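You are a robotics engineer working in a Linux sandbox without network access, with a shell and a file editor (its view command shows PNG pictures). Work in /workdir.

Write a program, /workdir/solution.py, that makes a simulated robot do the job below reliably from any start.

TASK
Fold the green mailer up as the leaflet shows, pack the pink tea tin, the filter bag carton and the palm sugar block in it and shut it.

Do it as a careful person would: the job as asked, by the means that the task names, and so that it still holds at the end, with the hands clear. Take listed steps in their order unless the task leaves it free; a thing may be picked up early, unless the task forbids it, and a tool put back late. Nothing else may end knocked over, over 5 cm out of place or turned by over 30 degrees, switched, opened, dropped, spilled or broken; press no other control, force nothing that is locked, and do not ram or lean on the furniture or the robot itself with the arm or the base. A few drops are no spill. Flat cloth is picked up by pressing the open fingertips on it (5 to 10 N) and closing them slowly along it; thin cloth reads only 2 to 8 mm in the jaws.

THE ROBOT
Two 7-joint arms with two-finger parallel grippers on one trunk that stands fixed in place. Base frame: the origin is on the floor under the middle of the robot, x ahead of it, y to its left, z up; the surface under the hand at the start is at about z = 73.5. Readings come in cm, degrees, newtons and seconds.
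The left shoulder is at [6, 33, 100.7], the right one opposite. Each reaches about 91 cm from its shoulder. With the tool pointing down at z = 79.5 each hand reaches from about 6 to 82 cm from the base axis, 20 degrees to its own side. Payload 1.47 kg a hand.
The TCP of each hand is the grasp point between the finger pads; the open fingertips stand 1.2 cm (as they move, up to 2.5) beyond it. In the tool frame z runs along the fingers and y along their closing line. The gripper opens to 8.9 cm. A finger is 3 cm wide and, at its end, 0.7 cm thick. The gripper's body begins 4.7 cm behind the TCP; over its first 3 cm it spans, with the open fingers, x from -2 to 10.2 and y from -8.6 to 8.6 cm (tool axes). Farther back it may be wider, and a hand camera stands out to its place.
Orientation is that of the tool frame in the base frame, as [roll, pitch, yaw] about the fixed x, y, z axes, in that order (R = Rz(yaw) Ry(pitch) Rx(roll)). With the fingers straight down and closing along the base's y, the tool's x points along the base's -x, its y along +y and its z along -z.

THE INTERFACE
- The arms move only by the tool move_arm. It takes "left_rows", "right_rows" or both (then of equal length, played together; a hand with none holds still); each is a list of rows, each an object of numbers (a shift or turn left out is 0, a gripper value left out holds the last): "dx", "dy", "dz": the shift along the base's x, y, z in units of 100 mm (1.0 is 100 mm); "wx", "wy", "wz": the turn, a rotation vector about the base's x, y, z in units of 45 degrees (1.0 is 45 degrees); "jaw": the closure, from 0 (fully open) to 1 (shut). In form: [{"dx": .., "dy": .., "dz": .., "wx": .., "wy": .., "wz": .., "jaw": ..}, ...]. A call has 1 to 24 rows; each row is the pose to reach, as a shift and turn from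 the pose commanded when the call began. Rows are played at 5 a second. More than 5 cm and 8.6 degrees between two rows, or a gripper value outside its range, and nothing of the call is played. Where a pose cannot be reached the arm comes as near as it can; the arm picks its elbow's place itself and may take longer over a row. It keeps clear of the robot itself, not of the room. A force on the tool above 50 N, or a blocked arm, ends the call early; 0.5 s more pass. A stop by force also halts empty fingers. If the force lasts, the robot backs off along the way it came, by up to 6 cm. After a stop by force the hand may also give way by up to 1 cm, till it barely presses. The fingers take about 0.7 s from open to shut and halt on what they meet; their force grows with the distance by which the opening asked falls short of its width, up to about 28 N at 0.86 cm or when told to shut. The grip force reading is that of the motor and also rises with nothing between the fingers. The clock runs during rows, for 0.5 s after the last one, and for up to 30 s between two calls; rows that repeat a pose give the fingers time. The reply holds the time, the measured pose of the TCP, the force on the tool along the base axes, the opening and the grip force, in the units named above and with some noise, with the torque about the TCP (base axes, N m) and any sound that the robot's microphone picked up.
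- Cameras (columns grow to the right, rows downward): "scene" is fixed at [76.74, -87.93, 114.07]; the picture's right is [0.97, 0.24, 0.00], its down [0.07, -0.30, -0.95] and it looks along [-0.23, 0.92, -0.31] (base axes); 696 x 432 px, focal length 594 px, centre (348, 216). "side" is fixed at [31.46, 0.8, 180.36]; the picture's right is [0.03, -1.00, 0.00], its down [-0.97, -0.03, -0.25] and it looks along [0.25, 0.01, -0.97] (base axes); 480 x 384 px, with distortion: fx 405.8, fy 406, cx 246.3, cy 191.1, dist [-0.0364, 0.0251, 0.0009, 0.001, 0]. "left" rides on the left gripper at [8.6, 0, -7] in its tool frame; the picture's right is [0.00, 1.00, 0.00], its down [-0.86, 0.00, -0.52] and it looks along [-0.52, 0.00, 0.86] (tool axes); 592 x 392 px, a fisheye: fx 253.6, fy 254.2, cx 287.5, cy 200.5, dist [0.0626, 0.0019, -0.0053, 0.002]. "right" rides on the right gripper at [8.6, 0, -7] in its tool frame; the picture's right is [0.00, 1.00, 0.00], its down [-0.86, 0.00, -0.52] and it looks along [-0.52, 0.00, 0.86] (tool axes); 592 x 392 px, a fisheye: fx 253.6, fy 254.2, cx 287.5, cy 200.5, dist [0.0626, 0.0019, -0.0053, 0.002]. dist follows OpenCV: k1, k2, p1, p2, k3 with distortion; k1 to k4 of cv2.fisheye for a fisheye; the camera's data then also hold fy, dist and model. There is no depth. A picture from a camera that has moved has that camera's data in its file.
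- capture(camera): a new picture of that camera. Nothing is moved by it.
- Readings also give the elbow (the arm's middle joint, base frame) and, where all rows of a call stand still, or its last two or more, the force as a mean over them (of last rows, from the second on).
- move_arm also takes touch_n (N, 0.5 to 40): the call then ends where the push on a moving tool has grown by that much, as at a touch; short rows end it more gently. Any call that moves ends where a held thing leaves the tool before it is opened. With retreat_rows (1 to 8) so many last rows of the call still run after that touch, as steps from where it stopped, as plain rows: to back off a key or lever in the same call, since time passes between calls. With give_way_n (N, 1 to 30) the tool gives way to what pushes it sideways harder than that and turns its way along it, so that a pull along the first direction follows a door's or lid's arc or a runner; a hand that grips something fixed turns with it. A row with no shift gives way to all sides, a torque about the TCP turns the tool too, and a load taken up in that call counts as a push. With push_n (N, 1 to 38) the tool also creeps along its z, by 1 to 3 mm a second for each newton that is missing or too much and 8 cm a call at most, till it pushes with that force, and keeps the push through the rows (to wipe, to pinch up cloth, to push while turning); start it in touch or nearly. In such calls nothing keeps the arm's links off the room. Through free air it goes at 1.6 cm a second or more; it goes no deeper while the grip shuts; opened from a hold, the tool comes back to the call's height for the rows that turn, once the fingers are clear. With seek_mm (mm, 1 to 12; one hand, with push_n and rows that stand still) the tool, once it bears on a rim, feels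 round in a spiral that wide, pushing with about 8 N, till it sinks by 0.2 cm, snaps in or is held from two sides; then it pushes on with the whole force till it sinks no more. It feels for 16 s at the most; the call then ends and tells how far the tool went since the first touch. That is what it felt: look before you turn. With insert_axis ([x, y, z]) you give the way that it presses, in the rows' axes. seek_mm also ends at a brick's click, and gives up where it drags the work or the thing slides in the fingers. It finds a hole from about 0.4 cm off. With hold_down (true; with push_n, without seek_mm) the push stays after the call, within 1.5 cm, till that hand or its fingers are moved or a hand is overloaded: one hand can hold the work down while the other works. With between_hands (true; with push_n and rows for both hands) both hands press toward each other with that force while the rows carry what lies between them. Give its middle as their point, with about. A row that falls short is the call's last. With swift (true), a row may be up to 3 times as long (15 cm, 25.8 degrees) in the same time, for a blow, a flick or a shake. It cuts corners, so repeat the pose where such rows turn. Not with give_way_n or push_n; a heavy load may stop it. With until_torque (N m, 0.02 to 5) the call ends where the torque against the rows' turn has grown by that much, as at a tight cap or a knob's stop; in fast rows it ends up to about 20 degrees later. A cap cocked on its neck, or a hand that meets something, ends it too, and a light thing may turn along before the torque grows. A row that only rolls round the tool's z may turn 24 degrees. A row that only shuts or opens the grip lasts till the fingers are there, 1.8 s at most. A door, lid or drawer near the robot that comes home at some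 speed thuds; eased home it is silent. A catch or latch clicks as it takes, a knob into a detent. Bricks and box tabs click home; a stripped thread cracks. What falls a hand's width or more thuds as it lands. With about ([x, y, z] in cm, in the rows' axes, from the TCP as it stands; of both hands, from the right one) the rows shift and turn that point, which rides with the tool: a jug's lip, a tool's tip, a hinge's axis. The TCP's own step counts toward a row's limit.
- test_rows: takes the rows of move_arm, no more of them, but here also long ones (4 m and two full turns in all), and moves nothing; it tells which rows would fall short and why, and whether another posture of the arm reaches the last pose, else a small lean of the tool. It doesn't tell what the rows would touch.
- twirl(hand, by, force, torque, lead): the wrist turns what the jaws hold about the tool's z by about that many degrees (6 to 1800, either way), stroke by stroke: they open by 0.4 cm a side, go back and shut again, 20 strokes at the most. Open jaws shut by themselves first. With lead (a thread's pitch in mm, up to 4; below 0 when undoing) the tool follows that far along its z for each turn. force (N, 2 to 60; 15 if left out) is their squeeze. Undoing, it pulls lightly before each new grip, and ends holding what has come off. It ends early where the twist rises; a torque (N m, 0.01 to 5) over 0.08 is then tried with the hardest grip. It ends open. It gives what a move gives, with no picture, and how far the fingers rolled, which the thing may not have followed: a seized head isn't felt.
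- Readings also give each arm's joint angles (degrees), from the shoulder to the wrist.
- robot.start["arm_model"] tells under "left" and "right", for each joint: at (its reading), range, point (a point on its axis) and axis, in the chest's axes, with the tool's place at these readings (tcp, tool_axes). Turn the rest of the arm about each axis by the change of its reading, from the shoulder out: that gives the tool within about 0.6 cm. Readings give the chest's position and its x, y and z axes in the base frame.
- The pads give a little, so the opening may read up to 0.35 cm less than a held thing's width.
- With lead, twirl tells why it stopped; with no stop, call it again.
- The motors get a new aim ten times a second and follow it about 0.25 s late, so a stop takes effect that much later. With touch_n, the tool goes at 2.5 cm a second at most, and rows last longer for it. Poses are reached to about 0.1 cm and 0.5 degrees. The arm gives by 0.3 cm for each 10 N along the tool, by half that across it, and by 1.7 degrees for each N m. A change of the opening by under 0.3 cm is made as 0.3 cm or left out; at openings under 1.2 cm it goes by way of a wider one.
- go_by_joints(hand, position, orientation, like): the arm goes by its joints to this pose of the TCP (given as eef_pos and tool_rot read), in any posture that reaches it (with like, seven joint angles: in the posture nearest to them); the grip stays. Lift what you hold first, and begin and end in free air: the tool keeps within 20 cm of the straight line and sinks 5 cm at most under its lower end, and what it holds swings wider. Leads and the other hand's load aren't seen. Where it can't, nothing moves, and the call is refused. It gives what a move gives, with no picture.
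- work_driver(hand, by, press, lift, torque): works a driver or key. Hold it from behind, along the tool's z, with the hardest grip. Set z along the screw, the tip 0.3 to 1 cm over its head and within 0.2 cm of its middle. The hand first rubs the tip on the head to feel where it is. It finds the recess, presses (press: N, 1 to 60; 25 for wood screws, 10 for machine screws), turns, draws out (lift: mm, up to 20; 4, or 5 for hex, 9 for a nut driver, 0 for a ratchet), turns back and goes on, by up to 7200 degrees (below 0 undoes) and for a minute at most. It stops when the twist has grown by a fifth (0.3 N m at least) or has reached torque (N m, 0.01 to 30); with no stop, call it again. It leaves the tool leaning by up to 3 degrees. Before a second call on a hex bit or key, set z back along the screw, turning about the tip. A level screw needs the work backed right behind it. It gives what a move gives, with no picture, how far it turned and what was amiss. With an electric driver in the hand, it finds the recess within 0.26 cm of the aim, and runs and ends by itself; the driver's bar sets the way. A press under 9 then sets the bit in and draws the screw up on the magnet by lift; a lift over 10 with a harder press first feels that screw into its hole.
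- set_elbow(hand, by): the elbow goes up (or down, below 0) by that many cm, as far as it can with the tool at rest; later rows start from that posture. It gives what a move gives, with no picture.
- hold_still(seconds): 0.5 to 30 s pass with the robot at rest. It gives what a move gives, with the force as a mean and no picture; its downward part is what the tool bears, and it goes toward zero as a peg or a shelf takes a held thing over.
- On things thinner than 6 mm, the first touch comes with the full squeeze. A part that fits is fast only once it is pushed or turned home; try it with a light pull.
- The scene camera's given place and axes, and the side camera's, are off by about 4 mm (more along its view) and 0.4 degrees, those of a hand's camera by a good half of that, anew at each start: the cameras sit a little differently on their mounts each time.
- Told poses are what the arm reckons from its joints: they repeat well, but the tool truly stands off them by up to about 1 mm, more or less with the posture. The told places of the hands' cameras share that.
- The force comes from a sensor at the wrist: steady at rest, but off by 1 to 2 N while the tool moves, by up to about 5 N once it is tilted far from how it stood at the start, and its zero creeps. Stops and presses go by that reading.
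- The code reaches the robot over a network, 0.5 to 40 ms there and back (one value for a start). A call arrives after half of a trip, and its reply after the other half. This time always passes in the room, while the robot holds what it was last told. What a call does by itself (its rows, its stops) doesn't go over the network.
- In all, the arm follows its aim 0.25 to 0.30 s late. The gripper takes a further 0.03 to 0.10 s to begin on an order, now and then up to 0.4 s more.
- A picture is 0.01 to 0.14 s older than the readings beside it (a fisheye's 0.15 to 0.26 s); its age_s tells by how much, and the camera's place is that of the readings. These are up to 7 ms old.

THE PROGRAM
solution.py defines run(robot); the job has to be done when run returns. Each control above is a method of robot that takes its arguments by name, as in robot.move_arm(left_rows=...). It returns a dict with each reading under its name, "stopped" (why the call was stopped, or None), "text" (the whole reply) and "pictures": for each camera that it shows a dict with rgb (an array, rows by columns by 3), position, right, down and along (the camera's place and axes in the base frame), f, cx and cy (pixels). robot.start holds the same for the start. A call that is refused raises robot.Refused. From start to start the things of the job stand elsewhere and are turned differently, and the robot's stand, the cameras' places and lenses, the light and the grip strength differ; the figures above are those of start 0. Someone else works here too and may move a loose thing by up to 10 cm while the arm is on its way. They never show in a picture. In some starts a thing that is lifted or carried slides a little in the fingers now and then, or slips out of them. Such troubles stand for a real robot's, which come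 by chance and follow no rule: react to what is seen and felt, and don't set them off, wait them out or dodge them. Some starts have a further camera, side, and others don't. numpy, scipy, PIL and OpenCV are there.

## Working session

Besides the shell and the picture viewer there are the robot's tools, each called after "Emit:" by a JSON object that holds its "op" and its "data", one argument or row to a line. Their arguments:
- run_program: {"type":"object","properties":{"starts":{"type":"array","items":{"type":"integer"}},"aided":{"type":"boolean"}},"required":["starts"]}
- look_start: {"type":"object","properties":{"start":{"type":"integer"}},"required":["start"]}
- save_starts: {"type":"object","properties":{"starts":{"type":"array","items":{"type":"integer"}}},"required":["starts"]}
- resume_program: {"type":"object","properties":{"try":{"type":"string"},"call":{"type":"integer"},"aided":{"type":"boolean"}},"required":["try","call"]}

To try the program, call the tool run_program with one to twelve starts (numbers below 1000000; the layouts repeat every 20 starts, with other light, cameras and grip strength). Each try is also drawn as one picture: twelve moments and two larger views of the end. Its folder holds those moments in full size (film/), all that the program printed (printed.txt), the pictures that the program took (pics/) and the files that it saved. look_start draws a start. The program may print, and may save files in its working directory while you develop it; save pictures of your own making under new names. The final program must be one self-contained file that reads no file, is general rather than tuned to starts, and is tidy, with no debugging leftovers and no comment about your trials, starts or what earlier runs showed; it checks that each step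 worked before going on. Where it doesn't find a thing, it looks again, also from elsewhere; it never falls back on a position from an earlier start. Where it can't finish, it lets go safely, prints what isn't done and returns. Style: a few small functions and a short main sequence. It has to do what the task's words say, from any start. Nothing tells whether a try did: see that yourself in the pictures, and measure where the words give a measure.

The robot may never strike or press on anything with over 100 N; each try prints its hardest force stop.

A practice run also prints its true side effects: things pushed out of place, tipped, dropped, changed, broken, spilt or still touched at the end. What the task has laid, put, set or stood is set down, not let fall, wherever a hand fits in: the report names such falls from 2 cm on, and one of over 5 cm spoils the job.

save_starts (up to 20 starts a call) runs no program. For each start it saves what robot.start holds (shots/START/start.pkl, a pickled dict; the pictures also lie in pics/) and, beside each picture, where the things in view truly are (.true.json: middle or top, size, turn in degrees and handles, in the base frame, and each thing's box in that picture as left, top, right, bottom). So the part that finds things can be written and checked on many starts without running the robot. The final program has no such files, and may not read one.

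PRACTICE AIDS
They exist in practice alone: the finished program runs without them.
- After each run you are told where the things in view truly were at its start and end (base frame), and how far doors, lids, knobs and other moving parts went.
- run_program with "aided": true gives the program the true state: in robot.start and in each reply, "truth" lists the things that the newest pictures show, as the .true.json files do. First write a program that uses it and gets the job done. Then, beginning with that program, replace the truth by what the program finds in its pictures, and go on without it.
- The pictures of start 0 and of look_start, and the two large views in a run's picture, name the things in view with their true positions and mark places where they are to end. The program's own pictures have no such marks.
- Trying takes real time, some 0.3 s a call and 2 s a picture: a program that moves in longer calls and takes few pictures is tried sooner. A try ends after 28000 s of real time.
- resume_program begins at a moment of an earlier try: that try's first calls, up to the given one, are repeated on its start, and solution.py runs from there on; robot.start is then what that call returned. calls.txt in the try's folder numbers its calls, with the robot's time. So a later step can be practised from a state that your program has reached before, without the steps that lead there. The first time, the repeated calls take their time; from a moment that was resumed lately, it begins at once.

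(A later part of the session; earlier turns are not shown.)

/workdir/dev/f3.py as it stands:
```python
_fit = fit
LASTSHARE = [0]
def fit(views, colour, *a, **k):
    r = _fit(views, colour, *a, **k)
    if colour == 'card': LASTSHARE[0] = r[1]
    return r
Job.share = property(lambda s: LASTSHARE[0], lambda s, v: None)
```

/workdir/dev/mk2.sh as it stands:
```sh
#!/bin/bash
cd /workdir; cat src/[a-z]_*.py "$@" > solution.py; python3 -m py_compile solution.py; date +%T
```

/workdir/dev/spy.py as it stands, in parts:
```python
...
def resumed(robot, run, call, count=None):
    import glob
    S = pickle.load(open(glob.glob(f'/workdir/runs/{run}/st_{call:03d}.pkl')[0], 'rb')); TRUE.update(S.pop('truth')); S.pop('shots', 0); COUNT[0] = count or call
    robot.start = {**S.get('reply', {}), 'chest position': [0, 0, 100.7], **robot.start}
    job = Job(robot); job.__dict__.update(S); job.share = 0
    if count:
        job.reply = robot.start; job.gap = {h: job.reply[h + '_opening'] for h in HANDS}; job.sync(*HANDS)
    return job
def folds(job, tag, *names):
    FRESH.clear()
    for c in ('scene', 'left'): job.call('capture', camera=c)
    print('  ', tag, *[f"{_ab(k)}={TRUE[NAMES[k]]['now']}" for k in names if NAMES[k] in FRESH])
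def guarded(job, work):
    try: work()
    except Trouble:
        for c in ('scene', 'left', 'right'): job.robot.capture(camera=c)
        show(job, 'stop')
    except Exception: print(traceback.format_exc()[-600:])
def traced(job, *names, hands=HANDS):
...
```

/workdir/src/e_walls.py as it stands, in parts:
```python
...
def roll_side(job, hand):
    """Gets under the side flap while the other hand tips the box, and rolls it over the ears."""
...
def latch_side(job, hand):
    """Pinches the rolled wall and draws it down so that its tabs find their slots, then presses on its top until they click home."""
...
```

Emit:
{"op": "run_program", "data": {
  "starts": [112,113,114,115,116,117,118,119],
  "aided": true
}}

```text
start 112: the program ran to its end; ended at 711 s after 442 calls; force stops 0; side effects: none; picture: runs/094_start112/film.png
truly, at the start (base frame, cm): green mailer middle [49.6, 13.2, 73.6], turned 67.0 degrees; pink tea tin middle [60.2, -12.9, 75.4], turned -179.0 degrees; green mailer inside top [49.2, 13.4, 73.8], turned 67.0 degrees; filter bag carton middle [59.7, -21.8, 75.3], turned 172.0 degrees; palm sugar block middle [59.2, -30.8, 75.3], turned 180.0 degrees; green mailer left back ear middle [36.8, 6.1, 73.6], turned to 0.0 degrees (shut 90.0, open 0.0); green mailer back wall middle [41.2, 16.8, 73.6], turned to -0.0 degrees (shut 90.0, open 0.0); green mailer left lid wing middle [28.8, 10.7, 73.6], turned to 0.0 degrees (shut 90.0, open 0.0); green mailer left outer wall middle [44.6, 1.7, 73.6], turned to -0.0 degrees (shut 90.0, open 0.0); green mailer left wall top middle [43.2, -1.5, 73.6], turned to 0.0 degrees (shut 90.0, open 0.0); green mailer lid middle [33.1, 20.3, 73.6], turned to -0.0 degrees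 (shut 90.0, open 0.0); green mailer left inner wall middle [41.9, -4.6, 73.6], turned to 0.0 degrees (shut 90.0, open 0.0); order board middle [59.7, -21.8, 73.9], turned 177.0 degrees; green mailer left front ear middle [53.1, -1.0, 73.6], turned to -0.0 degrees (shut 90.0, open 0.0); green mailer front wall middle [57.8, 9.6, 73.6], turned to 0.0 degrees (shut 90.0, open 0.0); green mailer tuck flap middle [25.3, 23.7, 73.6], turned to -0.0 degrees (shut 90.0, open 0.0)
truly, at the end (base frame, cm): green mailer middle [48.8, 19.3, 73.6], turned -93.0 degrees; pink tea tin middle [60.2, -12.9, 75.4], turned -179.0 degrees; green mailer inside top [49.2, 19.3, 73.8], turned -93.0 degrees; filter bag carton middle [59.7, -21.8, 75.3], turned 172.0 degrees; palm sugar block middle [59.2, -30.8, 75.3], turned 180.0 degrees; green mailer tuck flap middle [57.5, 18.8, 94.0], turned to 0.4 degrees (shut 90.0, open 0.0); green mailer left lid wing middle [56.9, 29.4, 85.7], turned to 0.5 degrees (shut 90.0, open 0.0); green mailer lid middle [56.3, 18.8, 85.6], turned to -0.5 degrees (shut 90.0, open 0.0); green mailer right lid wing middle [55.7, 8.3, 85.7], turned to 0.2 degrees (shut 90.0, open 0.0); green mailer left front ear middle [45.6, 30.0, 76.7], turned to 54.2 degrees (shut 90.0, open 0.0); green mailer front wall middle [42.8, 19.7, 76.8], turned to 88.3 degrees (shut 90.0, open 0.0); green mailer left back ear middle [53.0, 28.1, 77.0], turned to 88.2 degrees (shut 90.0, open 0.0); green mailer right front ear middle [41.2, 8.3, 76.6], turned to -20.6 degrees (shut 90.0, open 0.0); green mailer left inner wall middle [49.9, 38.1, 75.7], turned to -0.4 degrees (shut 90.0, open 0.0); green mailer back wall middle [55.1, 18.9, 76.8], turned to 82.5 degrees (shut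 90.0, open 0.0); green mailer left outer wall middle [49.5, 31.8, 73.7], turned to 0.1 degrees (shut 90.0, open 0.0)
truly, parts that move: green mailer left back ear turns from 90 (shut) to 0 (open) degrees: 0 at the start, -40.2 to 153.1 on the way, 88.2 at the end; green mailer back wall turns from 90 (shut) to 0 (open) degrees: -0 at the start, -0 to 151.4 on the way, 82.5 at the end; green mailer left lid wing turns from 90 (shut) to 0 (open) degrees: 0 at the start, 0 to 0.7 on the way, 0.5 at the end; green mailer left outer wall turns from 90 (shut) to 0 (open) degrees: -0 at the start, -0.7 to 15.4 on the way, 0.1 at the end; green mailer left wall top turns from 90 (shut) to 0 (open) degrees: 0 at the start, -0.6 to 36.5 on the way, 33.5 at the end; green mailer lid turns from 90 (shut) to 0 (open) degrees: -0 at the start, -0.6 to 11.4 on the way, -0.5 at the end; green mailer left inner wall turns from 90 (shut) to 0 (open) degrees: 0 at the start, -0.5 to 14.3 on the way, -0.4 at the end; green mailer left front ear turns from 90 (shut) to 0 (open) degrees: -0 at the start, -44.4 to 148.7 on the way, 54.2 at the end

start 113: the program ran to its end; ended at 714 s after 450 calls; force stops 0; side effects: none; picture: runs/094_start113/film.png
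truly, at the start (base frame, cm): green mailer middle [46.3, 15.0, 73.6], turned -79.0 degrees; pink tea tin middle [64.9, -21.4, 75.4], turned 125.0 degrees; green mailer inside top [46.7, 15.1, 73.8], turned -79.0 degrees; filter bag carton middle [57.1, -26.0, 75.3], turned 116.0 degrees; palm sugar block middle [49.4, -30.6, 75.3], turned 124.0 degrees; order board middle [57.1, -26.0, 73.9], turned 121.0 degrees; green mailer front wall middle [37.4, 13.4, 73.6], turned to 0.0 degrees (shut 90.0, open 0.0); green mailer left outer wall middle [44.0, 27.3, 73.6], turned to -0.0 degrees (shut 90.0, open 0.0); green mailer left front ear middle [35.4, 24.8, 73.6], turned to -0.0 degrees (shut 90.0, open 0.0); green mailer back wall middle [55.2, 16.7, 73.6], turned to -0.0 degrees (shut 90.0, open 0.0); green mailer left wall top middle [43.4, 30.7, 73.6], turned to 0.0 degrees (shut 90.0, open 0.0); green mailer left back ear middle [52.9, 28.1, 73.6], turned to 0.0 degrees (shut 90.0, open 0.0); green mailer right front ear middle [39.6, 2.0, 73.6], turned to -0.0 degrees (shut 90.0, open 0.0); green mailer right outer wall middle [48.6, 2.7, 73.6], turned to -0.0 degrees (shut 90.0, open 0.0); green mailer left inner wall middle [42.7, 34.1, 73.6], turned to 0.0 degrees (shut 90.0, open 0.0); green mailer right back ear middle [57.2, 5.2, 73.6], turned to 0.0 degrees (shut 90.0, open 0.0)
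truly, at the end (base frame, cm): green mailer middle [48.3, 15.2, 73.6], turned -91.0 degrees; pink tea tin middle [51.2, 14.2, 74.8], turned -89.0 degrees; green mailer inside top [48.7, 15.2, 73.8], turned -91.0 degrees; filter bag carton middle [46.0, 14.0, 74.7], turned -91.0 degrees; palm sugar block middle [48.8, 20.5, 74.7], turned 178.0 degrees; green mailer right wall top middle [48.2, 6.2, 79.9], turned to 92.4 degrees (shut 90.0, open 0.0); green mailer left wall top middle [48.5, 24.3, 79.9], turned to 92.1 degrees (shut 90.0, open 0.0); green mailer right lid wing middle [48.3, 7.0, 77.4], turned to 89.6 degrees (shut 90.0, open 0.0); green mailer left lid wing middle [48.5, 23.4, 77.4], turned to 89.9 degrees (shut 90.0, open 0.0); green mailer right outer wall middle [48.2, 5.9, 76.8], turned to 89.6 degrees (shut 90.0, open 0.0); green mailer right front ear middle [44.9, 6.3, 76.7], turned to 89.5 degrees (shut 90.0, open 0.0); green mailer left outer wall middle [48.5, 24.6, 76.8], turned to 89.6 degrees (shut 90.0, open 0.0); green mailer right inner wall middle [48.2, 6.6, 76.8], turned to 87.0 degrees (shut 90.0, open 0.0); green mailer left front ear middle [45.2, 24.3, 76.7], turned to 89.5 degrees (shut 90.0, open 0.0); green mailer left inner wall middle [48.5, 23.9, 76.8], turned to 87.3 degrees (shut 90.0, open 0.0); green mailer lid middle [48.4, 15.2, 79.8], turned to 90.8 degrees (shut 90.0, open 0.0)
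truly, parts that move: green mailer front wall turns from 90 (shut) to 0 (open) degrees: 0 at the start, 0 to 150.4 on the way, 89.5 at the end; green mailer left outer wall turns from 90 (shut) to 0 (open) degrees: -0 at the start, -0 to 90.4 on the way, 89.6 at the end; green mailer left front ear turns from 90 (shut) to 0 (open) degrees: -0 at the start, -42.1 to 148.6 on the way, 89.5 at the end; green mailer back wall turns from 90 (shut) to 0 (open) degrees: -0 at the start, -0 to 153.4 on the way, 90.9 at the end; green mailer left wall top turns from 90 (shut) to 0 (open) degrees: 0 at the start, -0.6 to 97.9 on the way, 92.1 at the end; green mailer left back ear turns from 90 (shut) to 0 (open) degrees: 0 at the start, -47.8 to 154.5 on the way, 89.5 at the end; green mailer right front ear turns from 90 (shut) to 0 (open) degrees: -0 at the start, -42.1 to 151.3 on the way, 89.5 at the end; green mailer right outer wall turns from 90 (shut) to 0 (open) degrees: -0 at the start, -0 to 90.4 on the way, 89.6 at the end

start 114: the program ran to its end; ended at 680 s after 407 calls; force stops 0; side effects: none; picture: runs/094_start114/film.png
truly, at the start (base frame, cm): green mailer middle [56.7, 8.7, 73.6], turned -4.0 degrees; pink tea tin middle [52.9, -27.1, 75.4], turned -98.0 degrees; green mailer inside top [56.8, 9.1, 73.8], turned -4.0 degrees; filter bag carton middle [61.7, -28.9, 75.3], turned -107.0 degrees; palm sugar block middle [70.5, -30.8, 75.3], turned -99.0 degrees; green mailer left inner wall middle [37.4, 10.2, 73.6], turned to -0.0 degrees (shut 90.0, open 0.0); green mailer left wall top middle [40.8, 9.9, 73.6], turned to -0.0 degrees (shut 90.0, open 0.0); green mailer left outer wall middle [44.3, 9.7, 73.6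], turned to -0.0 degrees (shut 90.0, open 0.0); green mailer left front ear middle [44.5, 0.7, 73.6], turned to -0.0 degrees (shut 90.0, open 0.0); order board middle [61.7, -28.9, 73.9], turned -102.0 degrees; green mailer left back ear middle [45.8, 18.5, 73.6], turned to 0.0 degrees (shut 90.0, open 0.0); green mailer front wall middle [56.0, -0.3, 73.6], turned to 0.0 degrees (shut 90.0, open 0.0); green mailer back wall middle [57.4, 17.7, 73.6], turned to -0.0 degrees (shut 90.0, open 0.0); green mailer left lid wing middle [47.6, 27.5, 73.6], turned to 0.0 degrees (shut 90.0, open 0.0); green mailer lid middle [58.1, 26.6, 73.6], turned to -0.0 degrees (shut 90.0, open 0.0); green mailer right front ear middle [67.6, -1.1, 73.6], turned to -0.0 degrees (shut 90.0, open 0.0)
truly, at the end (base frame, cm): green mailer middle [49.2, 13.6, 73.6], turned -95.0 degrees; pink tea tin middle [52.9, -27.1, 75.4], turned -98.0 degrees; green mailer inside top [49.6, 13.6, 73.8], turned -95.0 degrees; filter bag carton middle [61.7, -28.9, 75.3], turned -107.0 degrees; palm sugar block middle [70.5, -30.8, 75.3], turned -99.0 degrees; green mailer tuck flap middle [59.5, 12.6, 93.7], turned to 0.5 degrees (shut 90.0, open 0.0); green mailer left lid wing middle [58.7, 23.3, 85.5], turned to 1.0 degrees (shut 90.0, open 0.0); green mailer lid middle [57.7, 12.8, 85.4], turned to -0.1 degrees (shut 90.0, open 0.0); green mailer right lid wing middle [56.7, 2.3, 85.5], turned to 0.0 degrees (shut 90.0, open 0.0); green mailer left inner wall middle [50.6, 28.0, 78.2], turned to 67.0 degrees (shut 90.0, open 0.0); green mailer left front ear middle [46.7, 22.9, 76.8], turned to 90.8 degrees (shut 90.0, open 0.0); green mailer front wall middle [43.3, 14.2, 76.8], turned to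 88.0 degrees (shut 90.0, open 0.0); green mailer left back ear middle [54.2, 22.9, 77.1], turned to 75.2 degrees (shut 90.0, open 0.0); green mailer right front ear middle [41.3, 2.9, 76.6], turned to -19.2 degrees (shut 90.0, open 0.0); green mailer left wall top middle [50.7, 29.3, 75.2], turned to 39.2 degrees (shut 90.0, open 0.0); green mailer left outer wall middle [50.4, 26.0, 74.3], turned to 11.7 degrees (shut 90.0, open 0.0)
truly, parts that move: green mailer left inner wall turns from 90 (shut) to 0 (open) degrees: -0 at the start, -0 to 119.8 on the way, 67 at the end; green mailer left wall top turns from 90 (shut) to 0 (open) degrees: -0 at the start, -0.6 to 81 on the way, 39.2 at the end; green mailer left outer wall turns from 90 (shut) to 0 (open) degrees: -0 at the start, -0.3 to 90.4 on the way, 11.7 at the end; green mailer left front ear turns from 90 (shut) to 0 (open) degrees: -0 at the start, -41.6 to 152.8 on the way, 90.8 at the end; green mailer left back ear turns from 90 (shut) to 0 (open) degrees: 0 at the start, -40.3 to 155.6 on the way, 75.2 at the end; green mailer front wall turns from 90 (shut) to 0 (open) degrees: 0 at the start, 0 to 150.3 on the way, 88 at the end; green mailer back wall turns from 90 (shut) to 0 (open) degrees: -0 at the start, -0 to 151.5 on the way, 77.5 at the end; green mailer left lid wing turns from 90 (shut) to 0 (open) degrees: 0 at the start, 0 to 1.3 on the way, 1 at the end

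start 115: the program ran to its end; ended at 833 s after 527 calls; force stops 0; side effects: none; picture: runs/094_start115/film.png
truly, at the start (base frame, cm): green mailer middle [40.8, 27.4, 73.6], turned -155.0 degrees; pink tea tin middle [64.4, -21.6, 75.4], turned 57.0 degrees; green mailer inside top [40.9, 27.0, 73.8], turned -155.0 degrees; filter bag carton middle [57.3, -16.1, 75.3], turned 48.0 degrees; palm sugar block middle [50.2, -10.7, 75.3], turned 56.0 degrees; order board middle [57.3, -16.1, 73.9], turned 53.0 degrees; green mailer back wall middle [44.6, 19.1, 73.6], turned to -0.0 degrees (shut 90.0, open 0.0); green mailer right back ear middle [34.0, 14.4, 73.6], turned to 0.0 degrees (shut 90.0, open 0.0); green mailer right outer wall middle [29.4, 22.1, 73.6], turned to -0.0 degrees (shut 90.0, open 0.0); green mailer front wall middle [37.0, 35.6, 73.6], turned to 0.0 degrees (shut 90.0, open 0.0); green mailer lid middle [48.3, 11.1, 73.6], turned to -0.0 degrees (shut 90.0, open 0.0); green mailer tuck flap middle [51.9, 3.3, 73.6], turned to -0.0 degrees (shut 90.0, open 0.0); green mailer right wall top middle [26.3, 20.7, 73.6], turned to -0.0 degrees (shut 90.0, open 0.0); green mailer left back ear middle [55.1, 24.1, 73.6], turned to 0.0 degrees (shut 90.0, open 0.0); green mailer left outer wall middle [52.1, 32.6, 73.6], turned to -0.0 degrees (shut 90.0, open 0.0); green mailer right lid wing middle [38.8, 6.6, 73.6], turned to 0.0 degrees (shut 90.0, open 0.0)
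truly, at the end (base frame, cm): green mailer middle [48.7, 16.9, 73.6], turned -92.0 degrees; pink tea tin middle [51.6, 15.8, 74.8], turned 87.0 degrees; filter bag carton middle [46.5, 15.6, 74.7], turned 87.0 degrees; palm sugar block middle [49.2, 22.4, 74.7], turned 178.0 degrees; green mailer right wall top middle [48.4, 7.9, 79.9], turned to 91.1 degrees (shut 90.0, open 0.0); green mailer left wall top middle [49.0, 25.9, 79.9], turned to 92.7 degrees (shut 90.0, open 0.0); green mailer right lid wing middle [48.5, 8.7, 77.4], turned to 89.9 degrees (shut 90.0, open 0.0); green mailer left lid wing middle [49.1, 25.1, 77.4], turned to 90.4 degrees (shut 90.0, open 0.0); green mailer right front ear middle [45.1, 8.0, 76.7], turned to 89.5 degrees (shut 90.0, open 0.0); green mailer right outer wall middle [48.4, 7.6, 76.8], turned to 89.6 degrees (shut 90.0, open 0.0); green mailer left outer wall middle [49.0, 26.3, 76.8], turned to 89.6 degrees (shut 90.0, open 0.0); green mailer left front ear middle [45.7, 26.0, 76.7], turned to 89.5 degrees (shut 90.0, open 0.0); green mailer right inner wall middle [48.4, 8.3, 76.8], turned to 88.2 degrees (shut 90.0, open 0.0); green mailer left inner wall middle [49.0, 25.6, 76.8], turned to 86.6 degrees (shut 90.0, open 0.0); green mailer lid middle [48.8, 16.9, 79.7], turned to 91.3 degrees (shut 90.0, open 0.0); green mailer right back ear middle [51.6, 7.8, 76.6], turned to 89.7 degrees (shut 90.0, open 0.0)
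truly, parts that move: green mailer back wall turns from 90 (shut) to 0 (open) degrees: -0 at the start, -0 to 153.8 on the way, 90.9 at the end; green mailer right back ear turns from 90 (shut) to 0 (open) degrees: 0 at the start, -49.5 to 160.6 on the way, 89.7 at the end; green mailer right outer wall turns from 90 (shut) to 0 (open) degrees: -0 at the start, -0 to 90.4 on the way, 89.6 at the end; green mailer front wall turns from 90 (shut) to 0 (open) degrees: 0 at the start, 0 to 151.1 on the way, 89.4 at the end; green mailer lid turns from 90 (shut) to 0 (open) degrees: -0 at the start, -27.5 to 91.3 on the way, 91.3 at the end; green mailer tuck flap turns from 90 (shut) to 0 (open) degrees: -0 at the start, -0 to 115.6 on the way, 88.2 at the end; green mailer right wall top turns from 90 (shut) to 0 (open) degrees: -0 at the start, -0 to 98.5 on the way, 91.1 at the end; green mailer left back ear turns from 90 (shut) to 0 (open) degrees: 0 at the start, -49.5 to 155.6 on the way, 89.5 at the end

start 116: the program ran to its end; ended at 461 s after 316 calls; force stops 0; side effects: none; picture: runs/094_start116/film.png
truly, at the start (base frame, cm): green mailer middle [50.2, 12.3, 73.6], turned 1.0 degrees; pink tea tin middle [57.5, -29.0, 75.4], turned 13.0 degrees; green mailer inside top [50.2, 12.7, 73.8], turned 1.0 degrees; filter bag carton middle [56.1, -20.1, 75.3], turned 4.0 degrees; palm sugar block middle [54.7, -11.2, 75.3], turned 12.0 degrees; green mailer back wall middle [50.0, 21.4, 73.6], turned to -0.0 degrees (shut 90.0, open 0.0); order board middle [56.1, -20.1, 73.9], turned 9.0 degrees; green mailer lid middle [49.8, 30.3, 73.6], turned to -0.0 degrees (shut 90.0, open 0.0); green mailer left back ear middle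 [38.4, 21.0, 73.6], turned to 0.0 degrees (shut 90.0, open 0.0); green mailer right back ear middle [61.6, 21.5, 73.6], turned to 0.0 degrees (shut 90.0, open 0.0); green mailer left lid wing middle [39.3, 30.1, 73.6], turned to 0.0 degrees (shut 90.0, open 0.0); green mailer left outer wall middle [37.7, 12.0, 73.6], turned to -0.0 degrees (shut 90.0, open 0.0); green mailer right lid wing middle [60.3, 30.6, 73.6], turned to 0.0 degrees (shut 90.0, open 0.0); green mailer right outer wall middle [62.7, 12.6, 73.6], turned to -0.0 degrees (shut 90.0, open 0.0); green mailer front wall middle [50.4, 3.3, 73.6], turned to 0.0 degrees (shut 90.0, open 0.0); green mailer left wall top middle [34.2, 11.9, 73.6], turned to -0.0 degrees (shut 90.0, open 0.0)
truly, at the end (base frame, cm): green mailer middle [49.5, 21.2, 73.6], turned -94.0 degrees; pink tea tin middle [57.5, -29.0, 75.4], turned 13.0 degrees; green mailer inside top [49.9, 21.2, 73.8], turned -94.0 degrees; filter bag carton middle [56.1, -20.1, 75.3], turned 4.0 degrees; palm sugar block middle [54.7, -11.2, 75.3], turned 12.0 degrees; green mailer tuck flap middle [60.0, 20.5, 93.7], turned to 0.7 degrees (shut 90.0, open 0.0); green mailer left lid wing middle [58.8, 31.2, 85.4], turned to 0.8 degrees (shut 90.0, open 0.0); green mailer lid middle [58.1, 20.6, 85.4], turned to -0.2 degrees (shut 90.0, open 0.0); green mailer right lid wing middle [57.4, 10.1, 85.4], turned to 0.0 degrees (shut 90.0, open 0.0); green mailer left inner wall middle [50.4, 35.5, 78.3], turned to 65.1 degrees (shut 90.0, open 0.0); green mailer front wall middle [43.5, 21.6, 76.8], turned to 88.4 degrees (shut 90.0, open 0.0); green mailer right front ear middle [41.8, 10.3, 76.6], turned to -20.0 degrees (shut 90.0, open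 0.0); green mailer left wall top middle [50.5, 36.9, 75.3], turned to 41.4 degrees (shut 90.0, open 0.0); green mailer left front ear middle [46.7, 30.5, 76.7], turned to 89.2 degrees (shut 90.0, open 0.0); green mailer left back ear middle [54.1, 30.0, 77.2], turned to 89.2 degrees (shut 90.0, open 0.0); green mailer back wall middle [56.1, 20.8, 76.7], turned to 76.9 degrees (shut 90.0, open 0.0)
truly, parts that move: green mailer back wall turns from 90 (shut) to 0 (open) degrees: -0 at the start, -0 to 149.9 on the way, 76.9 at the end; green mailer lid turns from 90 (shut) to 0 (open) degrees: -0 at the start, -0.2 to 11.1 on the way, -0.2 at the end; green mailer left back ear turns from 90 (shut) to 0 (open) degrees: 0 at the start, -34 to 153.7 on the way, 89.2 at the end; green mailer right back ear turns from 90 (shut) to 0 (open) degrees: 0 at the start, -34 to 0.4 on the way, -12.6 at the end; green mailer left lid wing turns from 90 (shut) to 0 (open) degrees: 0 at the start, 0 to 0.9 on the way, 0.8 at the end; green mailer left outer wall turns from 90 (shut) to 0 (open) degrees: -0 at the start, -0.9 to 90.4 on the way, 12.7 at the end; green mailer right lid wing turns from 90 (shut) to 0 (open) degrees: 0 at the start, 0 to 0 on the way, 0 at the end; green mailer right outer wall turns from 90 (shut) to 0 (open) degrees: -0 at the start, -0 to 6.6 on the way, 0.2 at the end

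start 117: the program ran to its end; ended at 724 s after 446 calls; force stops 0; side effects: none; picture: runs/094_start117/film.png
truly, at the start (base frame, cm): green mailer middle [57.2, 8.1, 73.6], turned -132.0 degrees; pink tea tin middle [52.8, -23.8, 75.4], turned -101.0 degrees; green mailer inside top [57.5, 7.8, 73.8], turned -132.0 degrees; filter bag carton middle [61.5, -26.1, 75.3], turned -110.0 degrees; palm sugar block middle [70.2, -28.5, 75.3], turned -102.0 degrees; green mailer right front ear middle [42.8, 5.5, 73.6], turned to -0.0 degrees (shut 90.0, open 0.0); green mailer front wall middle [50.5, 14.1, 73.6], turned to 0.0 degrees (shut 90.0, open 0.0); green mailer right outer wall middle [48.8, -1.2, 73.6], turned to -0.0 degrees (shut 90.0, open 0.0); green mailer right wall top middle [46.5, -3.8, 73.6], turned to 0.0 degrees (shut 90.0, open 0.0); green mailer right inner wall middle [44.2, -6.3, 73.6], turned to 0.0 degrees (shut 90.0, open 0.0); green mailer right back ear middle [56.0, -6.5, 73.6], turned to 0.0 degrees (shut 90.0, open 0.0); green mailer left front ear middle [58.4, 22.7, 73.6], turned to -0.0 degrees (shut 90.0, open 0.0); green mailer back wall middle [63.9, 2.0, 73.6], turned to -0.0 degrees (shut 90.0, open 0.0); order board middle [61.5, -26.1, 73.9], turned -105.0 degrees; green mailer left outer wall middle [65.6, 17.4, 73.6], turned to -0.0 degrees (shut 90.0, open 0.0); green mailer left wall top middle [67.9, 19.9, 73.6], turned to 0.0 degrees (shut 90.0, open 0.0)
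truly, at the end (base frame, cm): green mailer middle [48.8, 15.2, 73.6], turned -90.0 degrees; pink tea tin middle [51.7, 13.9, 74.8], turned 90.0 degrees; green mailer inside top [49.2, 15.2, 73.8], turned -90.0 degrees; filter bag carton middle [46.5, 13.8, 74.7], turned 90.0 degrees; palm sugar block middle [49.1, 20.6, 74.7], turned -1.0 degrees; green mailer right wall top middle [48.8, 6.1, 79.9], turned to 91.7 degrees (shut 90.0, open 0.0); green mailer left wall top middle [48.9, 24.2, 79.9], turned to 92.1 degrees (shut 90.0, open 0.0); green mailer right lid wing middle [48.9, 6.9, 77.4], turned to 89.3 degrees (shut 90.0, open 0.0); green mailer right outer wall middle [48.8, 5.8, 76.8], turned to 89.6 degrees (shut 90.0, open 0.0); green mailer right front ear middle [45.5, 6.2, 76.7], turned to 89.5 degrees (shut 90.0, open 0.0); green mailer left lid wing middle [48.9, 23.4, 77.4], turned to 89.0 degrees (shut 90.0, open 0.0); green mailer right inner wall middle [48.8, 6.5, 76.8], turned to 87.7 degrees (shut 90.0, open 0.0); green mailer left outer wall middle [48.9, 24.5, 76.8], turned to 89.6 degrees (shut 90.0, open 0.0); green mailer left front ear middle [45.6, 24.2, 76.7], turned to 89.5 degrees (shut 90.0, open 0.0); green mailer left inner wall middle [48.9, 23.8, 76.8], turned to 87.3 degrees (shut 90.0, open 0.0); green mailer lid middle [48.9, 15.2, 79.8], turned to 90.8 degrees (shut 90.0, open 0.0)
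truly, parts that move: green mailer right front ear turns from 90 (shut) to 0 (open) degrees: -0 at the start, -43.1 to 149.5 on the way, 89.5 at the end; green mailer front wall turns from 90 (shut) to 0 (open) degrees: 0 at the start, -0.2 to 150.7 on the way, 89.3 at the end; green mailer right outer wall turns from 90 (shut) to 0 (open) degrees: -0 at the start, -0 to 90.4 on the way, 89.6 at the end; green mailer right wall top turns from 90 (shut) to 0 (open) degrees: 0 at the start, 0 to 98 on the way, 91.7 at the end; green mailer right inner wall turns from 90 (shut) to 0 (open) degrees: 0 at the start, -0.1 to 110.6 on the way, 87.7 at the end; green mailer right back ear turns from 90 (shut) to 0 (open) degrees: 0 at the start, -35.9 to 160.2 on the way, 89.5 at the end; green mailer left front ear turns from 90 (shut) to 0 (open) degrees: -0 at the start, -43.1 to 151.1 on the way, 89.5 at the end; green mailer back wall turns from 90 (shut) to 0 (open) degrees: -0 at the start, -0 to 150.3 on the way, 91.1 at the end

start 118: the program ran to its end; ended at 915 s after 598 calls; force stops 0; side effects: none; picture: runs/094_start118/film.png
truly, at the start (base frame, cm): green mailer middle [56.0, 22.9, 73.6], turned -58.0 degrees; pink tea tin middle [58.8, -12.5, 75.4], turned 141.0 degrees; green mailer inside top [56.4, 23.1, 73.8], turned -58.0 degrees; filter bag carton middle [52.7, -19.2, 75.3], turned 132.0 degrees; palm sugar block middle [46.7, -25.8, 75.3], turned 140.0 degrees; green mailer front wall middle [48.4, 18.1, 73.6], turned to 0.0 degrees (shut 90.0, open 0.0); green mailer left front ear middle [42.3, 28.1, 73.6], turned to -0.0 degrees (shut 90.0, open 0.0); green mailer left outer wall middle [49.4, 33.5, 73.6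], turned to -0.0 degrees (shut 90.0, open 0.0); green mailer left wall top middle [47.6, 36.5, 73.6], turned to 0.0 degrees (shut 90.0, open 0.0); green mailer right front ear middle [54.6, 8.3, 73.6], turned to -0.0 degrees (shut 90.0, open 0.0); green mailer back wall middle [63.7, 27.7, 73.6], turned to -0.0 degrees (shut 90.0, open 0.0); order board middle [52.7, -19.2, 73.9], turned 137.0 degrees; green mailer right outer wall middle [62.6, 12.3, 73.6], turned to -0.0 degrees (shut 90.0, open 0.0); green mailer left inner wall middle [45.8, 39.4, 73.6], turned to 0.0 degrees (shut 90.0, open 0.0); green mailer left back ear middle [57.5, 37.5, 73.6], turned to 0.0 degrees (shut 90.0, open 0.0); green mailer right wall top middle [64.4, 9.3, 73.6], turned to 0.0 degrees (shut 90.0, open 0.0)
truly, at the end (base frame, cm): green mailer middle [48.2, 17.2, 73.6], turned -89.0 degrees; pink tea tin middle [51.1, 16.2, 74.8], turned -89.0 degrees; green mailer inside top [48.6, 17.3, 73.8], turned -89.0 degrees; filter bag carton middle [46.2, -10.8, 74.9], turned 165.0 degrees; palm sugar block middle [48.4, 22.5, 74.7], turned -178.0 degrees; green mailer left lid wing middle [54.0, 27.9, 85.8], turned to 0.5 degrees (shut 90.0, open 0.0); green mailer tuck flap middle [54.5, 17.4, 94.2], turned to 0.6 degrees (shut 90.0, open 0.0); green mailer left wall top middle [48.0, 26.3, 79.9], turned to 92.9 degrees (shut 90.0, open 0.0); green mailer lid middle [54.3, 17.4, 85.7], turned to -1.5 degrees (shut 90.0, open 0.0); green mailer right lid wing middle [54.6, 6.9, 85.8], turned to -1.4 degrees (shut 90.0, open 0.0); green mailer left outer wall middle [48.0, 26.6, 76.8], turned to 89.6 degrees (shut 90.0, open 0.0); green mailer left inner wall middle [48.0, 25.9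, 76.8], turned to 86.4 degrees (shut 90.0, open 0.0); green mailer left front ear middle [44.7, 26.2, 76.7], turned to 89.5 degrees (shut 90.0, open 0.0); green mailer left back ear middle [51.3, 26.3, 76.7], turned to 89.5 degrees (shut 90.0, open 0.0); green mailer right wall top middle [48.4, 8.2, 79.9], turned to 90.8 degrees (shut 90.0, open 0.0); order board middle [52.8, -19.2, 73.9], turned 137.0 degrees
truly, parts that move: green mailer front wall turns from 90 (shut) to 0 (open) degrees: 0 at the start, 0 to 149.5 on the way, 90.2 at the end; green mailer left front ear turns from 90 (shut) to 0 (open) degrees: -0 at the start, -38.3 to 150.1 on the way, 89.5 at the end; green mailer left outer wall turns from 90 (shut) to 0 (open) degrees: -0 at the start, -0.3 to 90.4 on the way, 89.6 at the end; green mailer left wall top turns from 90 (shut) to 0 (open) degrees: 0 at the start, -0.6 to 94.8 on the way, 92.9 at the end; green mailer right front ear turns from 90 (shut) to 0 (open) degrees: -0 at the start, -38.3 to 150.1 on the way, 89.5 at the end; green mailer back wall turns from 90 (shut) to 0 (open) degrees: -0 at the start, -0 to 152.1 on the way, 89.7 at the end; green mailer right outer wall turns from 90 (shut) to 0 (open) degrees: -0 at the start, -0 to 90.4 on the way, 89.6 at the end; green mailer left inner wall turns from 90 (shut) to 0 (open) degrees: 0 at the start, 0 to 110.2 on the way, 86.4 at the end

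start 119: the program ran to its end; ended at 742 s after 470 calls; force stops 0; side effects: none; picture: runs/094_start119/film.png
truly, at the start (base frame, cm): green mailer middle [41.4, 22.1, 73.6], turned -40.0 degrees; pink tea tin middle [62.0, -19.5, 75.4], turned -13.0 degrees; green mailer inside top [41.7, 22.4, 73.8], turned -40.0 degrees; filter bag carton middle [64.7, -10.9, 75.3], turned -22.0 degrees; palm sugar block middle [67.3, -2.3, 75.3], turned -14.0 degrees; green mailer right front ear middle [44.6, 7.8, 73.6], turned to -0.0 degrees (shut 90.0, open 0.0); order board middle [64.7, -10.9, 73.9], turned -17.0 degrees; green mailer front wall middle [35.6, 15.2, 73.6], turned to 0.0 degrees (shut 90.0, open 0.0); green mailer right inner wall middle [56.3, 9.6, 73.6], turned to 0.0 degrees (shut 90.0, open 0.0); green mailer right outer wall middle [51.0, 14.1, 73.6], turned to -0.0 degrees (shut 90.0, open 0.0); green mailer back wall middle [47.2, 29.1, 73.6], turned to -0.0 degrees (shut 90.0, open 0.0); green mailer right wall top middle [53.7, 11.8, 73.6], turned to 0.0 degrees (shut 90.0, open 0.0); green mailer right back ear middle [56.1, 21.5, 73.6], turned to 0.0 degrees (shut 90.0, open 0.0); green mailer left outer wall middle [31.8, 30.1, 73.6], turned to -0.0 degrees (shut 90.0, open 0.0); green mailer left front ear middle [26.8, 22.7, 73.6], turned to -0.0 degrees (shut 90.0, open 0.0); green mailer left back ear middle [38.2, 36.4, 73.6], turned to 0.0 degrees (shut 90.0, open 0.0)
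truly, at the end (base frame, cm): green mailer middle [48.9, 17.0, 73.6], turned -90.0 degrees; pink tea tin middle [52.0, 16.1, 74.8], turned 91.0 degrees; green mailer inside top [49.3, 17.0, 73.8], turned -90.0 degrees; filter bag carton middle [46.7, 15.5, 74.7], turned 90.0 degrees; palm sugar block middle [49.1, 22.2, 74.7], turned 180.0 degrees; green mailer right wall top middle [48.9, 8.0, 79.9], turned to 90.6 degrees (shut 90.0, open 0.0); green mailer left wall top middle [48.8, 26.0, 80.0], turned to 82.5 degrees (shut 90.0, open 0.0); green mailer right lid wing middle [48.9, 8.8, 77.5], turned to 89.0 degrees (shut 90.0, open 0.0); green mailer left lid wing middle [48.8, 25.2, 77.5], turned to 89.8 degrees (shut 90.0, open 0.0); green mailer right front ear middle [45.6, 8.0, 76.7], turned to 89.5 degrees (shut 90.0, open 0.0); green mailer right outer wall middle [48.9, 7.7, 76.8], turned to 89.6 degrees (shut 90.0, open 0.0); green mailer left front ear middle [45.5, 26.0, 76.7], turned to 89.5 degrees (shut 90.0, open 0.0); green mailer left outer wall middle [48.8, 26.4, 76.8], turned to 89.6 degrees (shut 90.0, open 0.0); green mailer left inner wall middle [48.8, 25.7, 76.9], turned to 96.8 degrees (shut 90.0, open 0.0); green mailer right inner wall middle [48.9, 8.4, 76.8], turned to 88.8 degrees (shut 90.0, open 0.0); green mailer lid middle [48.9, 17.0, 79.8], turned to 89.9 degrees (shut 90.0, open 0.0)
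truly, parts that move: green mailer right front ear turns from 90 (shut) to 0 (open) degrees: -0 at the start, -41.2 to 150.6 on the way, 89.5 at the end; green mailer front wall turns from 90 (shut) to 0 (open) degrees: 0 at the start, 0 to 150.2 on the way, 89.2 at the end; green mailer right inner wall turns from 90 (shut) to 0 (open) degrees: 0 at the start, 0 to 109.7 on the way, 88.8 at the end; green mailer right outer wall turns from 90 (shut) to 0 (open) degrees: -0 at the start, -0 to 90.4 on the way, 89.6 at the end; green mailer back wall turns from 90 (shut) to 0 (open) degrees: -0 at the start, -0.1 to 153.2 on the way, 91.2 at the end; green mailer right wall top turns from 90 (shut) to 0 (open) degrees: 0 at the start, -0.1 to 98.2 on the way, 90.6 at the end; green mailer right back ear turns from 90 (shut) to 0 (open) degrees: 0 at the start, -46.9 to 159.5 on the way, 89.5 at the end; green mailer left outer wall turns from 90 (shut) to 0 (open) degrees: -0 at the start, -0.9 to 90.4 on the way, 89.6 at the end
```

```bash
cd /workdir && for d in $(ls -d runs/* | sort -V | tail -8); do echo "== $d"; grep -E "TROUBLE|CRASH|False|   f |Not done|END" $d/log.txt | cut -c1-150; for w in take_sides check_folds; do grep -E " $w \[" $d/log.txt | grep -vE "front=|back=" | sed -E 's/.*\] (q[0-9.]+) (err\[[^]]*\])?//' | tr '\n' '|'; echo; done; done
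```

```text
== runs/094_start112
   TROUBLE 83 the blank does not line up < line_up:643 calibrate:648
   TROUBLE 228 the tabs of the left wall did not click home < latch_side:885 close_side:908
   TROUBLE 263 the tabs of the left wall did not click home < latch_side:885 close_side:908
   TROUBLE 310 the tabs of the left wall did not click home < latch_side:885 close_side:908
   TROUBLE 323 the mailer is not seen < overview:600 slide:824
   TROUBLE 357 the tabs of the left wall did not click home < latch_side:885 close_side:908
   TROUBLE 366 the mailer is not seen < overview:600
   TROUBLE 400 the tabs of the left wall did not click home < latch_side:885 close_side:908
   TROUBLE 435 the tabs of the left wall did not click home < latch_side:885 close_side:908
   END front=88.3 back=82.5 lid=-0.5 tuck=0.4 LFE=54.2 LBE=88.2 LW=0.5 LO=0.1 LI=-0.4 RFE=-20.6 RW=0.2
step close_side left False #442
Not done: close the left side, close the right side, pack the palm sugar block, pack the pink tea tin, pack the filter bag carton, make room for the l
 LFE=36/55.6 LBE=51/88.1| LFE=42/55.6 LBE=57/88.1 RBE=-20/-14.0| LFE=42/54.4 LBE=54/88.1 RBE=-20/-14.1| LFE=41/54.3 LBE=51/88.1 RBE=-21/-13.7| LFE=39/54.3 LBE=51/88.1 RBE=-20/-13.8|
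 LFE=66/84.7 LBE=63/88.1 RBE=-21/-16.1|
== runs/094_start113
   END lid=90.8 LFE=89.5 LW=89.9 LO=89.6 LT=92.1 LI=87.3 RFE=89.5 RW=89.6 RO=89.6 RT=92.4 RI=87.0
 LFE=7/-19.5 LBE=-18/None| RFE=2/-19.5 RBE=-13/None| tuck=0/None| RW=1/None| LW=3/None|
 LFE=39/84.9 LBE=29/89.2| RFE=72/86.7 RBE=54/92.9| tuck=24/None| RW=75/None| LW=93/None|
== runs/094_start114
   TROUBLE 129 the left front ear panel is not folded < check_folds:711 check_flaps:717 close_side:906
   TROUBLE 165 the left front ear panel is not folded < check_folds:711 check_flaps:717 close_side:906
   TROUBLE 213 the tabs of the left wall did not click home < latch_side:885 close_side:908
   TROUBLE 248 the tabs of the left wall did not click home < latch_side:885 close_side:908
   TROUBLE 283 the tabs of the left wall did not click home < latch_side:885 close_side:908
   TROUBLE 330 the tabs of the left wall did not click home < latch_side:885 close_side:908
   TROUBLE 365 the tabs of the left wall did not click home < latch_side:885 close_side:908
   TROUBLE 400 the tabs of the left wall did not click home < latch_side:885 close_side:908
   END front=88.0 lid=-0.1 tuck=0.5 LFE=90.8 LBE=75.2 LW=1.0 LO=11.7 LT=39.2 LI=67.0 RFE=-19.2 RW=0.0
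step close_side left False #407
Not done: close the left side, close the right side, pack the palm sugar block, pack the pink tea tin, pack the filter bag carton, make room for the l
 LFE=5/-19.2 LBE=-15/None RBE=-22/-16.1| LFE=90/87.5 LBE=39/88.5 RBE=-23/-16.0| LFE=90/88.6 LBE=48/91.9 RBE=-22/-16.0| LFE=87/90.0 LBE=81/89.3 LO=90/51.2 LI=109/64.9 RFE=-12/-19.0 RBE=-21/-15.8| LFE=39/77.3 LBE=17/82.4 RBE=-22/-14.7| LFE=39/90.7 LBE=21/75.4 RBE=-21/-14.2| LFE=42/90.8 LBE=19/75.3 RBE=-21/-13.3| LFE=39/90.5 LBE=20/75.3 RBE=-20/-13.2|
 LFE=9/87.5 LBE=57/88.5 RBE=-24/-16.1| LFE=6/88.6 LBE=93/91.9 RBE=-24/-16.0| LFE=79/90.8 LBE=39/93.0 RBE=-23/-16.0|
== runs/094_start115
   TROUBLE 158 the left front ear panel is not folded < check_folds:711 check_flaps:717 close_side:906
   TROUBLE 233 the right front ear panel is not folded < check_folds:711 check_flaps:717 close_side:906
   END lid=91.3 LFE=89.5 LBE=89.5 LW=90.4 LO=89.6 LT=92.7 LI=86.6 RFE=89.5 RBE=89.7 RW=89.9 RO=89.6 RT=91.1 RI=88.2
 LFE=81/85.6 LBE=39/89.2| RFE=2/-21.0 RBE=-15/None| RFE=5/84.6 RBE=27/92.2| tuck=0/None| RW=2/None| LW=3/None|
 LFE=2/85.6 LBE=39/89.2| LFE=66/88.3 LBE=33/92.0| RFE=6/84.7 RBE=26/92.4| RFE=91/87.0 RBE=28/95.6| tuck=20/None| RW=78/None| LW=31/None|
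== runs/094_start116
   TROUBLE 132 the left front ear panel is not folded < check_folds:711 check_flaps:717 close_side:906
   TROUBLE 180 the tabs of the left wall did not click home < latch_side:885 close_side:908
   TROUBLE 227 the tabs of the left wall did not click home < latch_side:885 close_side:908
   TROUBLE 249 the mailer is not seen < take_sides:1390 close_side:898
   TROUBLE 271 the mailer is not seen < take_sides:1390 close_side:898
   TROUBLE 280 the mailer is not seen < overview:600
   TROUBLE 288 the mailer is not seen < overview:600
   TROUBLE 309 the mailer is not seen < take_sides:1390 close_side:898
   END front=88.4 back=76.9 lid=-0.2 tuck=0.7 LFE=89.2 LBE=89.2 LW=0.8 LT=41.4 LI=65.1 RFE=-20.0 RW=0.0
step close_side left False #316
Not done: close the left side, close the right side, pack the palm sugar block, pack the pink tea tin, pack the filter bag carton, make room for the l
 LFE=0/-20.6 LBE=-14/None RBE=-20/-14.0| LFE=60/86.0 LBE=39/88.7 RBE=-21/-14.0| LFE=64/89.4 LBE=59/90.9 LI=109/65.2 RBE=-20/-12.9| LFE=88/89.2 LBE=85/89.2 RBE=-20/-12.6| LFE=36/89.2 LBE=14/89.2 RBE=-20/-12.6|
 LFE=1/86.1 LBE=45/88.8 RBE=-23/-14.0| LFE=78/89.7 LBE=45/91.0 RBE=-23/-13.9|
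== runs/094_start117
   END lid=90.8 LFE=89.5 LW=89.0 LO=89.6 LT=92.1 LI=87.3 RFE=89.5 RW=89.3 RO=89.6 RT=91.7 RI=87.7
 LFE=-1/-20.3 LBE=-14/None RBE=-22/-14.7| RFE=2/-19.9 RBE=-10/None| tuck=0/None| RW=1/None| LW=3/None|
 LFE=42/87.7 LBE=39/87.4 RBE=-23/-14.7| RFE=90/85.2 RBE=69/92.5| tuck=20/None| RW=39/None| LW=93/None|
== runs/094_start118
   TROUBLE 183 the right front ear panel is not folded < check_folds:711 check_flaps:717 close_side:906
   TROUBLE 217 the right front ear panel is not folded < check_folds:711 check_flaps:717 close_side:906
   TROUBLE 251 the right front ear panel is not folded < check_folds:711 check_flaps:717 close_side:906
   TROUBLE 285 the right front ear panel is not folded < check_folds:711 check_flaps:717 close_side:906
   TROUBLE 444 the filter bag carton has slipped from the fingers < put:1046 pack:1120
   TROUBLE 465 the filter bag carton has been moved < pick:997 fetch:1106 pack:1120
   TROUBLE 486 the filter bag carton has been moved < pick:997 fetch:1106 pack:1120
   TROUBLE 507 the filter bag carton has been moved < pick:997 fetch:1106 pack:1120
   TROUBLE 528 the filter bag carton has been moved < pick:997 fetch:1106 pack:1120
   TROUBLE 549 the filter bag carton has been moved < pick:997 fetch:1106 pack:1120
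   TROUBLE 570 the filter bag carton has been moved < pick:997 fetch:1106 pack:1120
   TROUBLE 591 the filter bag carton has been moved < pick:997 fetch:1106 pack:1120
   END lid=-1.5 tuck=0.6 LFE=89.5 LBE=89.5 LW=0.5 LO=89.6 LT=92.9 LI=86.4 RW=-1.4 RT=90.8
step pack filter bag carton False #598
Not done: pack the filter bag carton, make room for the lid, crease the tuck, fold the right wing, fold the left wing, shut the lid
 LFE=15/-17.1 LBE=-17/None| RFE=2/-17.2 RBE=-12/None| RFE=5/85.0 RBE=84/93.4| RFE=5/88.4 RBE=26/95.5| RFE=5/88.4 RBE=54/96.1| RFE=90/88.4 RBE=36/96.5|
 LFE=66/86.1 LBE=60/87.8 RBE=-23/-17.4| RFE=6/85.1 RBE=84/93.4| RFE=4/88.5 RBE=93/95.6| RFE=6/88.4 RBE=81/96.1| RFE=8/88.4 RBE=93/96.6| RFE=51/88.5 RBE=87/96.6|
== runs/094_start119
   END lid=89.9 LFE=89.5 LW=89.8 LO=89.6 LT=82.5 LI=96.8 RFE=89.5 RW=89.0 RO=89.6 RT=90.6 RI=88.8
 LFE=2/-19.1 LBE=-17/None| LT=90/81.8 LI=90/97.4 RFE=1/-19.0 RBE=-15/None| tuck=0/None LT=90/82.0 LI=90/97.3| LT=90/82.0 LI=90/97.3 RW=1/None| LW=2/None LI=90/97.2|
 LFE=51/87.6 LBE=75/89.1| LT=90/81.9 LI=90/97.4 RFE=18/86.6 RBE=72/92.2| tuck=21/None LT=90/82.0 LI=90/97.3| LT=90/82.1 LI=90/97.2 RW=54/None| LW=30/None LI=90/97.2|
```

```bash
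cd /workdir && export OMP_NUM_THREADS=1 && sed -n '1,/TROUBLE 263/p' runs/094_start112/log.txt | cut -c1-170; for s in 119 113; do grep -n "click" runs/094_start$s/log.txt | cut -c1-150; done
```

```text
#4 11s overview [49.8,13.2,66.8] q0.95 err[0.08,-0.13 -0.2]
room {'near': 22.5, 'far': 79.5, 'board': -8.0, 'middle': [60.3, -22.3], 'spare': [44.5, -20.0]}
step survey  True #4
#9 17s confirm [49.9,13.3,66.9] q0.93 err[0.20,-0.26 -0.1]
#18 35s overview [51.4,10.6,33.9] q0.97 err[0.24,-0.11 -0.1]
#23 43s confirm [51.3,10.7,33.9] q0.92 err[0.22,-0.04 -0.1]
#31 56s overview [51.9,11.1,23.1] q0.97 err[0.33,-0.13 0.1]
#36 63s confirm [51.7,11.2,23.0] q0.94 err[0.24,-0.01 0.0]
#44 77s overview [51.9,11.3,14.0] q0.97 err[0.30,-0.16 0.0]
#49 85s confirm [51.9,11.5,14.7] q0.96 err[0.34,-0.03 0.7]
#57 98s overview [52.1,11.5,8.3] q0.97 err[0.36,-0.08 0.3]
#62 106s confirm [51.9,11.5,8.4] q0.93 err[0.16,-0.07 0.4]
#70 118s overview [52.2,11.2,6.0] q0.97 err[0.34,-0.03 0.0]
#75 126s confirm [52.1,11.2,6.1] q0.92 err[0.16,-0.03 0.1]
#83 139s overview [52.5,11.2,4.6] q0.97 err[0.29,0.04 0.6]
   TROUBLE 83 the blank does not line up < line_up:643 calibrate:648
calibrate: the blank does not line up
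#86 139s stop L[-0.63,22.96,38.00] F[0.0,0.1,0.2] R[-5.02,-30.78,37.98] F[0.2,-0.0,0.1]
#91 144s overview [52.5,11.2,4.7] q0.97 err[0.33,0.12 0.7]
cal 0.99 err[-0.01,0.05 0.3]
step calibrate  True #105
#110 162s stand_by [52.2,11.1,4.3] q0.99 err[0.05,0.03 0.3] front=1/0.1
#114 167s confirm [52.2,11.1,4.3] q0.95 err[-0.03,0.00 0.3]
#126 184s check_folds [52.2,11.6,5.0] q0.86 err[-0.16,0.20 0.0] front=35/32.6
#134 202s check_folds [52.6,11.8,6.1] q0.97 err[0.09,0.17 0.1] front=91/88.0
step raise_front  True #134
#138 205s overview [52.5,11.5,5.9] q0.97 err[0.02,-0.11 -0.1]
#142 209s confirm [52.6,11.8,6.4] q0.69 err[0.15,0.17 0.4]
#150 226s stand_by [51.8,9.8,-0.2] q0.98 err[-0.01,-0.10 -0.2] back=-1/-0.0
#153 229s confirm [51.8,9.8,-0.2] q0.91 err[0.02,-0.06 -0.2]
#156 232s confirm [52.0,9.8,0.1] q0.89 err[0.16,-0.19 0.1]
#168 249s check_folds [52.2,9.5,-1.1] q0.60 err[0.29,-0.27 -0.1] back=13/12.6
#176 266s check_folds [51.9,9.2,-1.8] q0.88 err[-0.11,-0.15 0.2] back=89/87.0
step raise_back  True #176
#180 274s overview [52.0,9.3,-2.0] q0.98 err[-0.01,0.02 -0.0]
#184 280s confirm [52.1,9.5,-1.7] q0.79 err[0.10,0.19 0.3]
#193 299s stand_by [47.9,20.3,-89.9] q0.91 err[0.08,0.15 0.1]
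#196 302s confirm [47.8,20.4,-90.2] q0.12 err[0.03,-0.03 -0.2]
#199 304s steady [47.6,20.3,-91.0] q0.83 err[0.02,-0.12 -1.0]
#202 306s take_sides [47.5,20.1,-91.1] q0.66 err[0.25,-0.16 -1.1] back=86/76.7 LFE=8/-20.7 LBE=-19/None
#216 342s check_folds [47.5,20.2,-90.9] q0.91 err[0.03,-0.19 -0.9] LFE=66/84.7 LBE=63/88.1 RBE=-21/-16.1
   TROUBLE 228 the tabs of the left wall did not click home < latch_side:885 close_side:908
close_side: the tabs of the left wall did not click home
#231 383s stop L[-9.02,-3.04,10.01] F[1.3,2.4,1.2] R[3.74,-5.73,3.22] F[0.2,0.2,-0.4]
#237 394s overview [48.2,18.5,-92.1] q0.42 err[-2.34,0.50 -2.1] back=86/79.4 LFE=85/55.4 LO=89/0.4 LT=70/0.6 LI=109/0.6
#241 398s stand_by [48.0,16.1,-91.4] q0.78 err[0.07,0.41 -1.4] LFE=85/55.4 LT=70/0.6 LI=109/0.6
#244 402s confirm [48.2,15.7,-92.0] q0.34 err[0.47,0.57 -2.0] back=85/79.4 LFE=84/55.4
#247 404s steady [48.1,15.6,-93.4] q0.54 err[0.36,0.09 -1.4] LFE=86/55.6
#250 405s take_sides [48.0,15.7,-93.0] q0.61 err[0.18,-0.04 -1.0] LFE=36/55.6 LBE=51/88.1
   TROUBLE 263 the tabs of the left wall did not click home < latch_side:885 close_side:908
32:   ! 180 move_arm heard: click, click
39:   ! 220 move_arm heard: click, click
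28:   ! 152 move_arm heard: click, click
35:   ! 191 move_arm heard: click, click
```

```bash
cd /workdir && cat > dev/t_r112.py <<'EOF'
def run(robot):
    job = resumed(robot, '094_start112', 216)
    job.folds.update({'left front ear': 85, 'left back ear': 85})
    traced(job, 'front', 'back', 'left front ear', 'left back ear', 'left outer', 'left top', 'left inner')
    guarded(job, lambda: (roll_side(job, 'left'), latch_side(job, 'left')))
EOF
dev/mk2.sh dev/spy.py dev/f3.py dev/t_r112.py; sed -n 212,230p runs/094_start112/calls.txt | tr '\n' ';'
```

```text
22:14:47
212 336.4 s move_arm;213 340.0 s move_arm;214 341.9 s move_arm;215 341.9 s capture;216 342.0 s capture;217 346.6 s move_arm;218 347.7 s move_arm;219 349.0 s move_arm;220 353.0 s move_arm;221 355.5 s move_arm;222 358.3 s move_arm;223 365.2 s move_arm;224 372.5 s move_arm;225 376.3 s move_arm;226 379.3 s move_arm;227 381.7 s move_arm;228 382.6 s move_arm;229 382.6 s capture;230 382.7 s capture;
```

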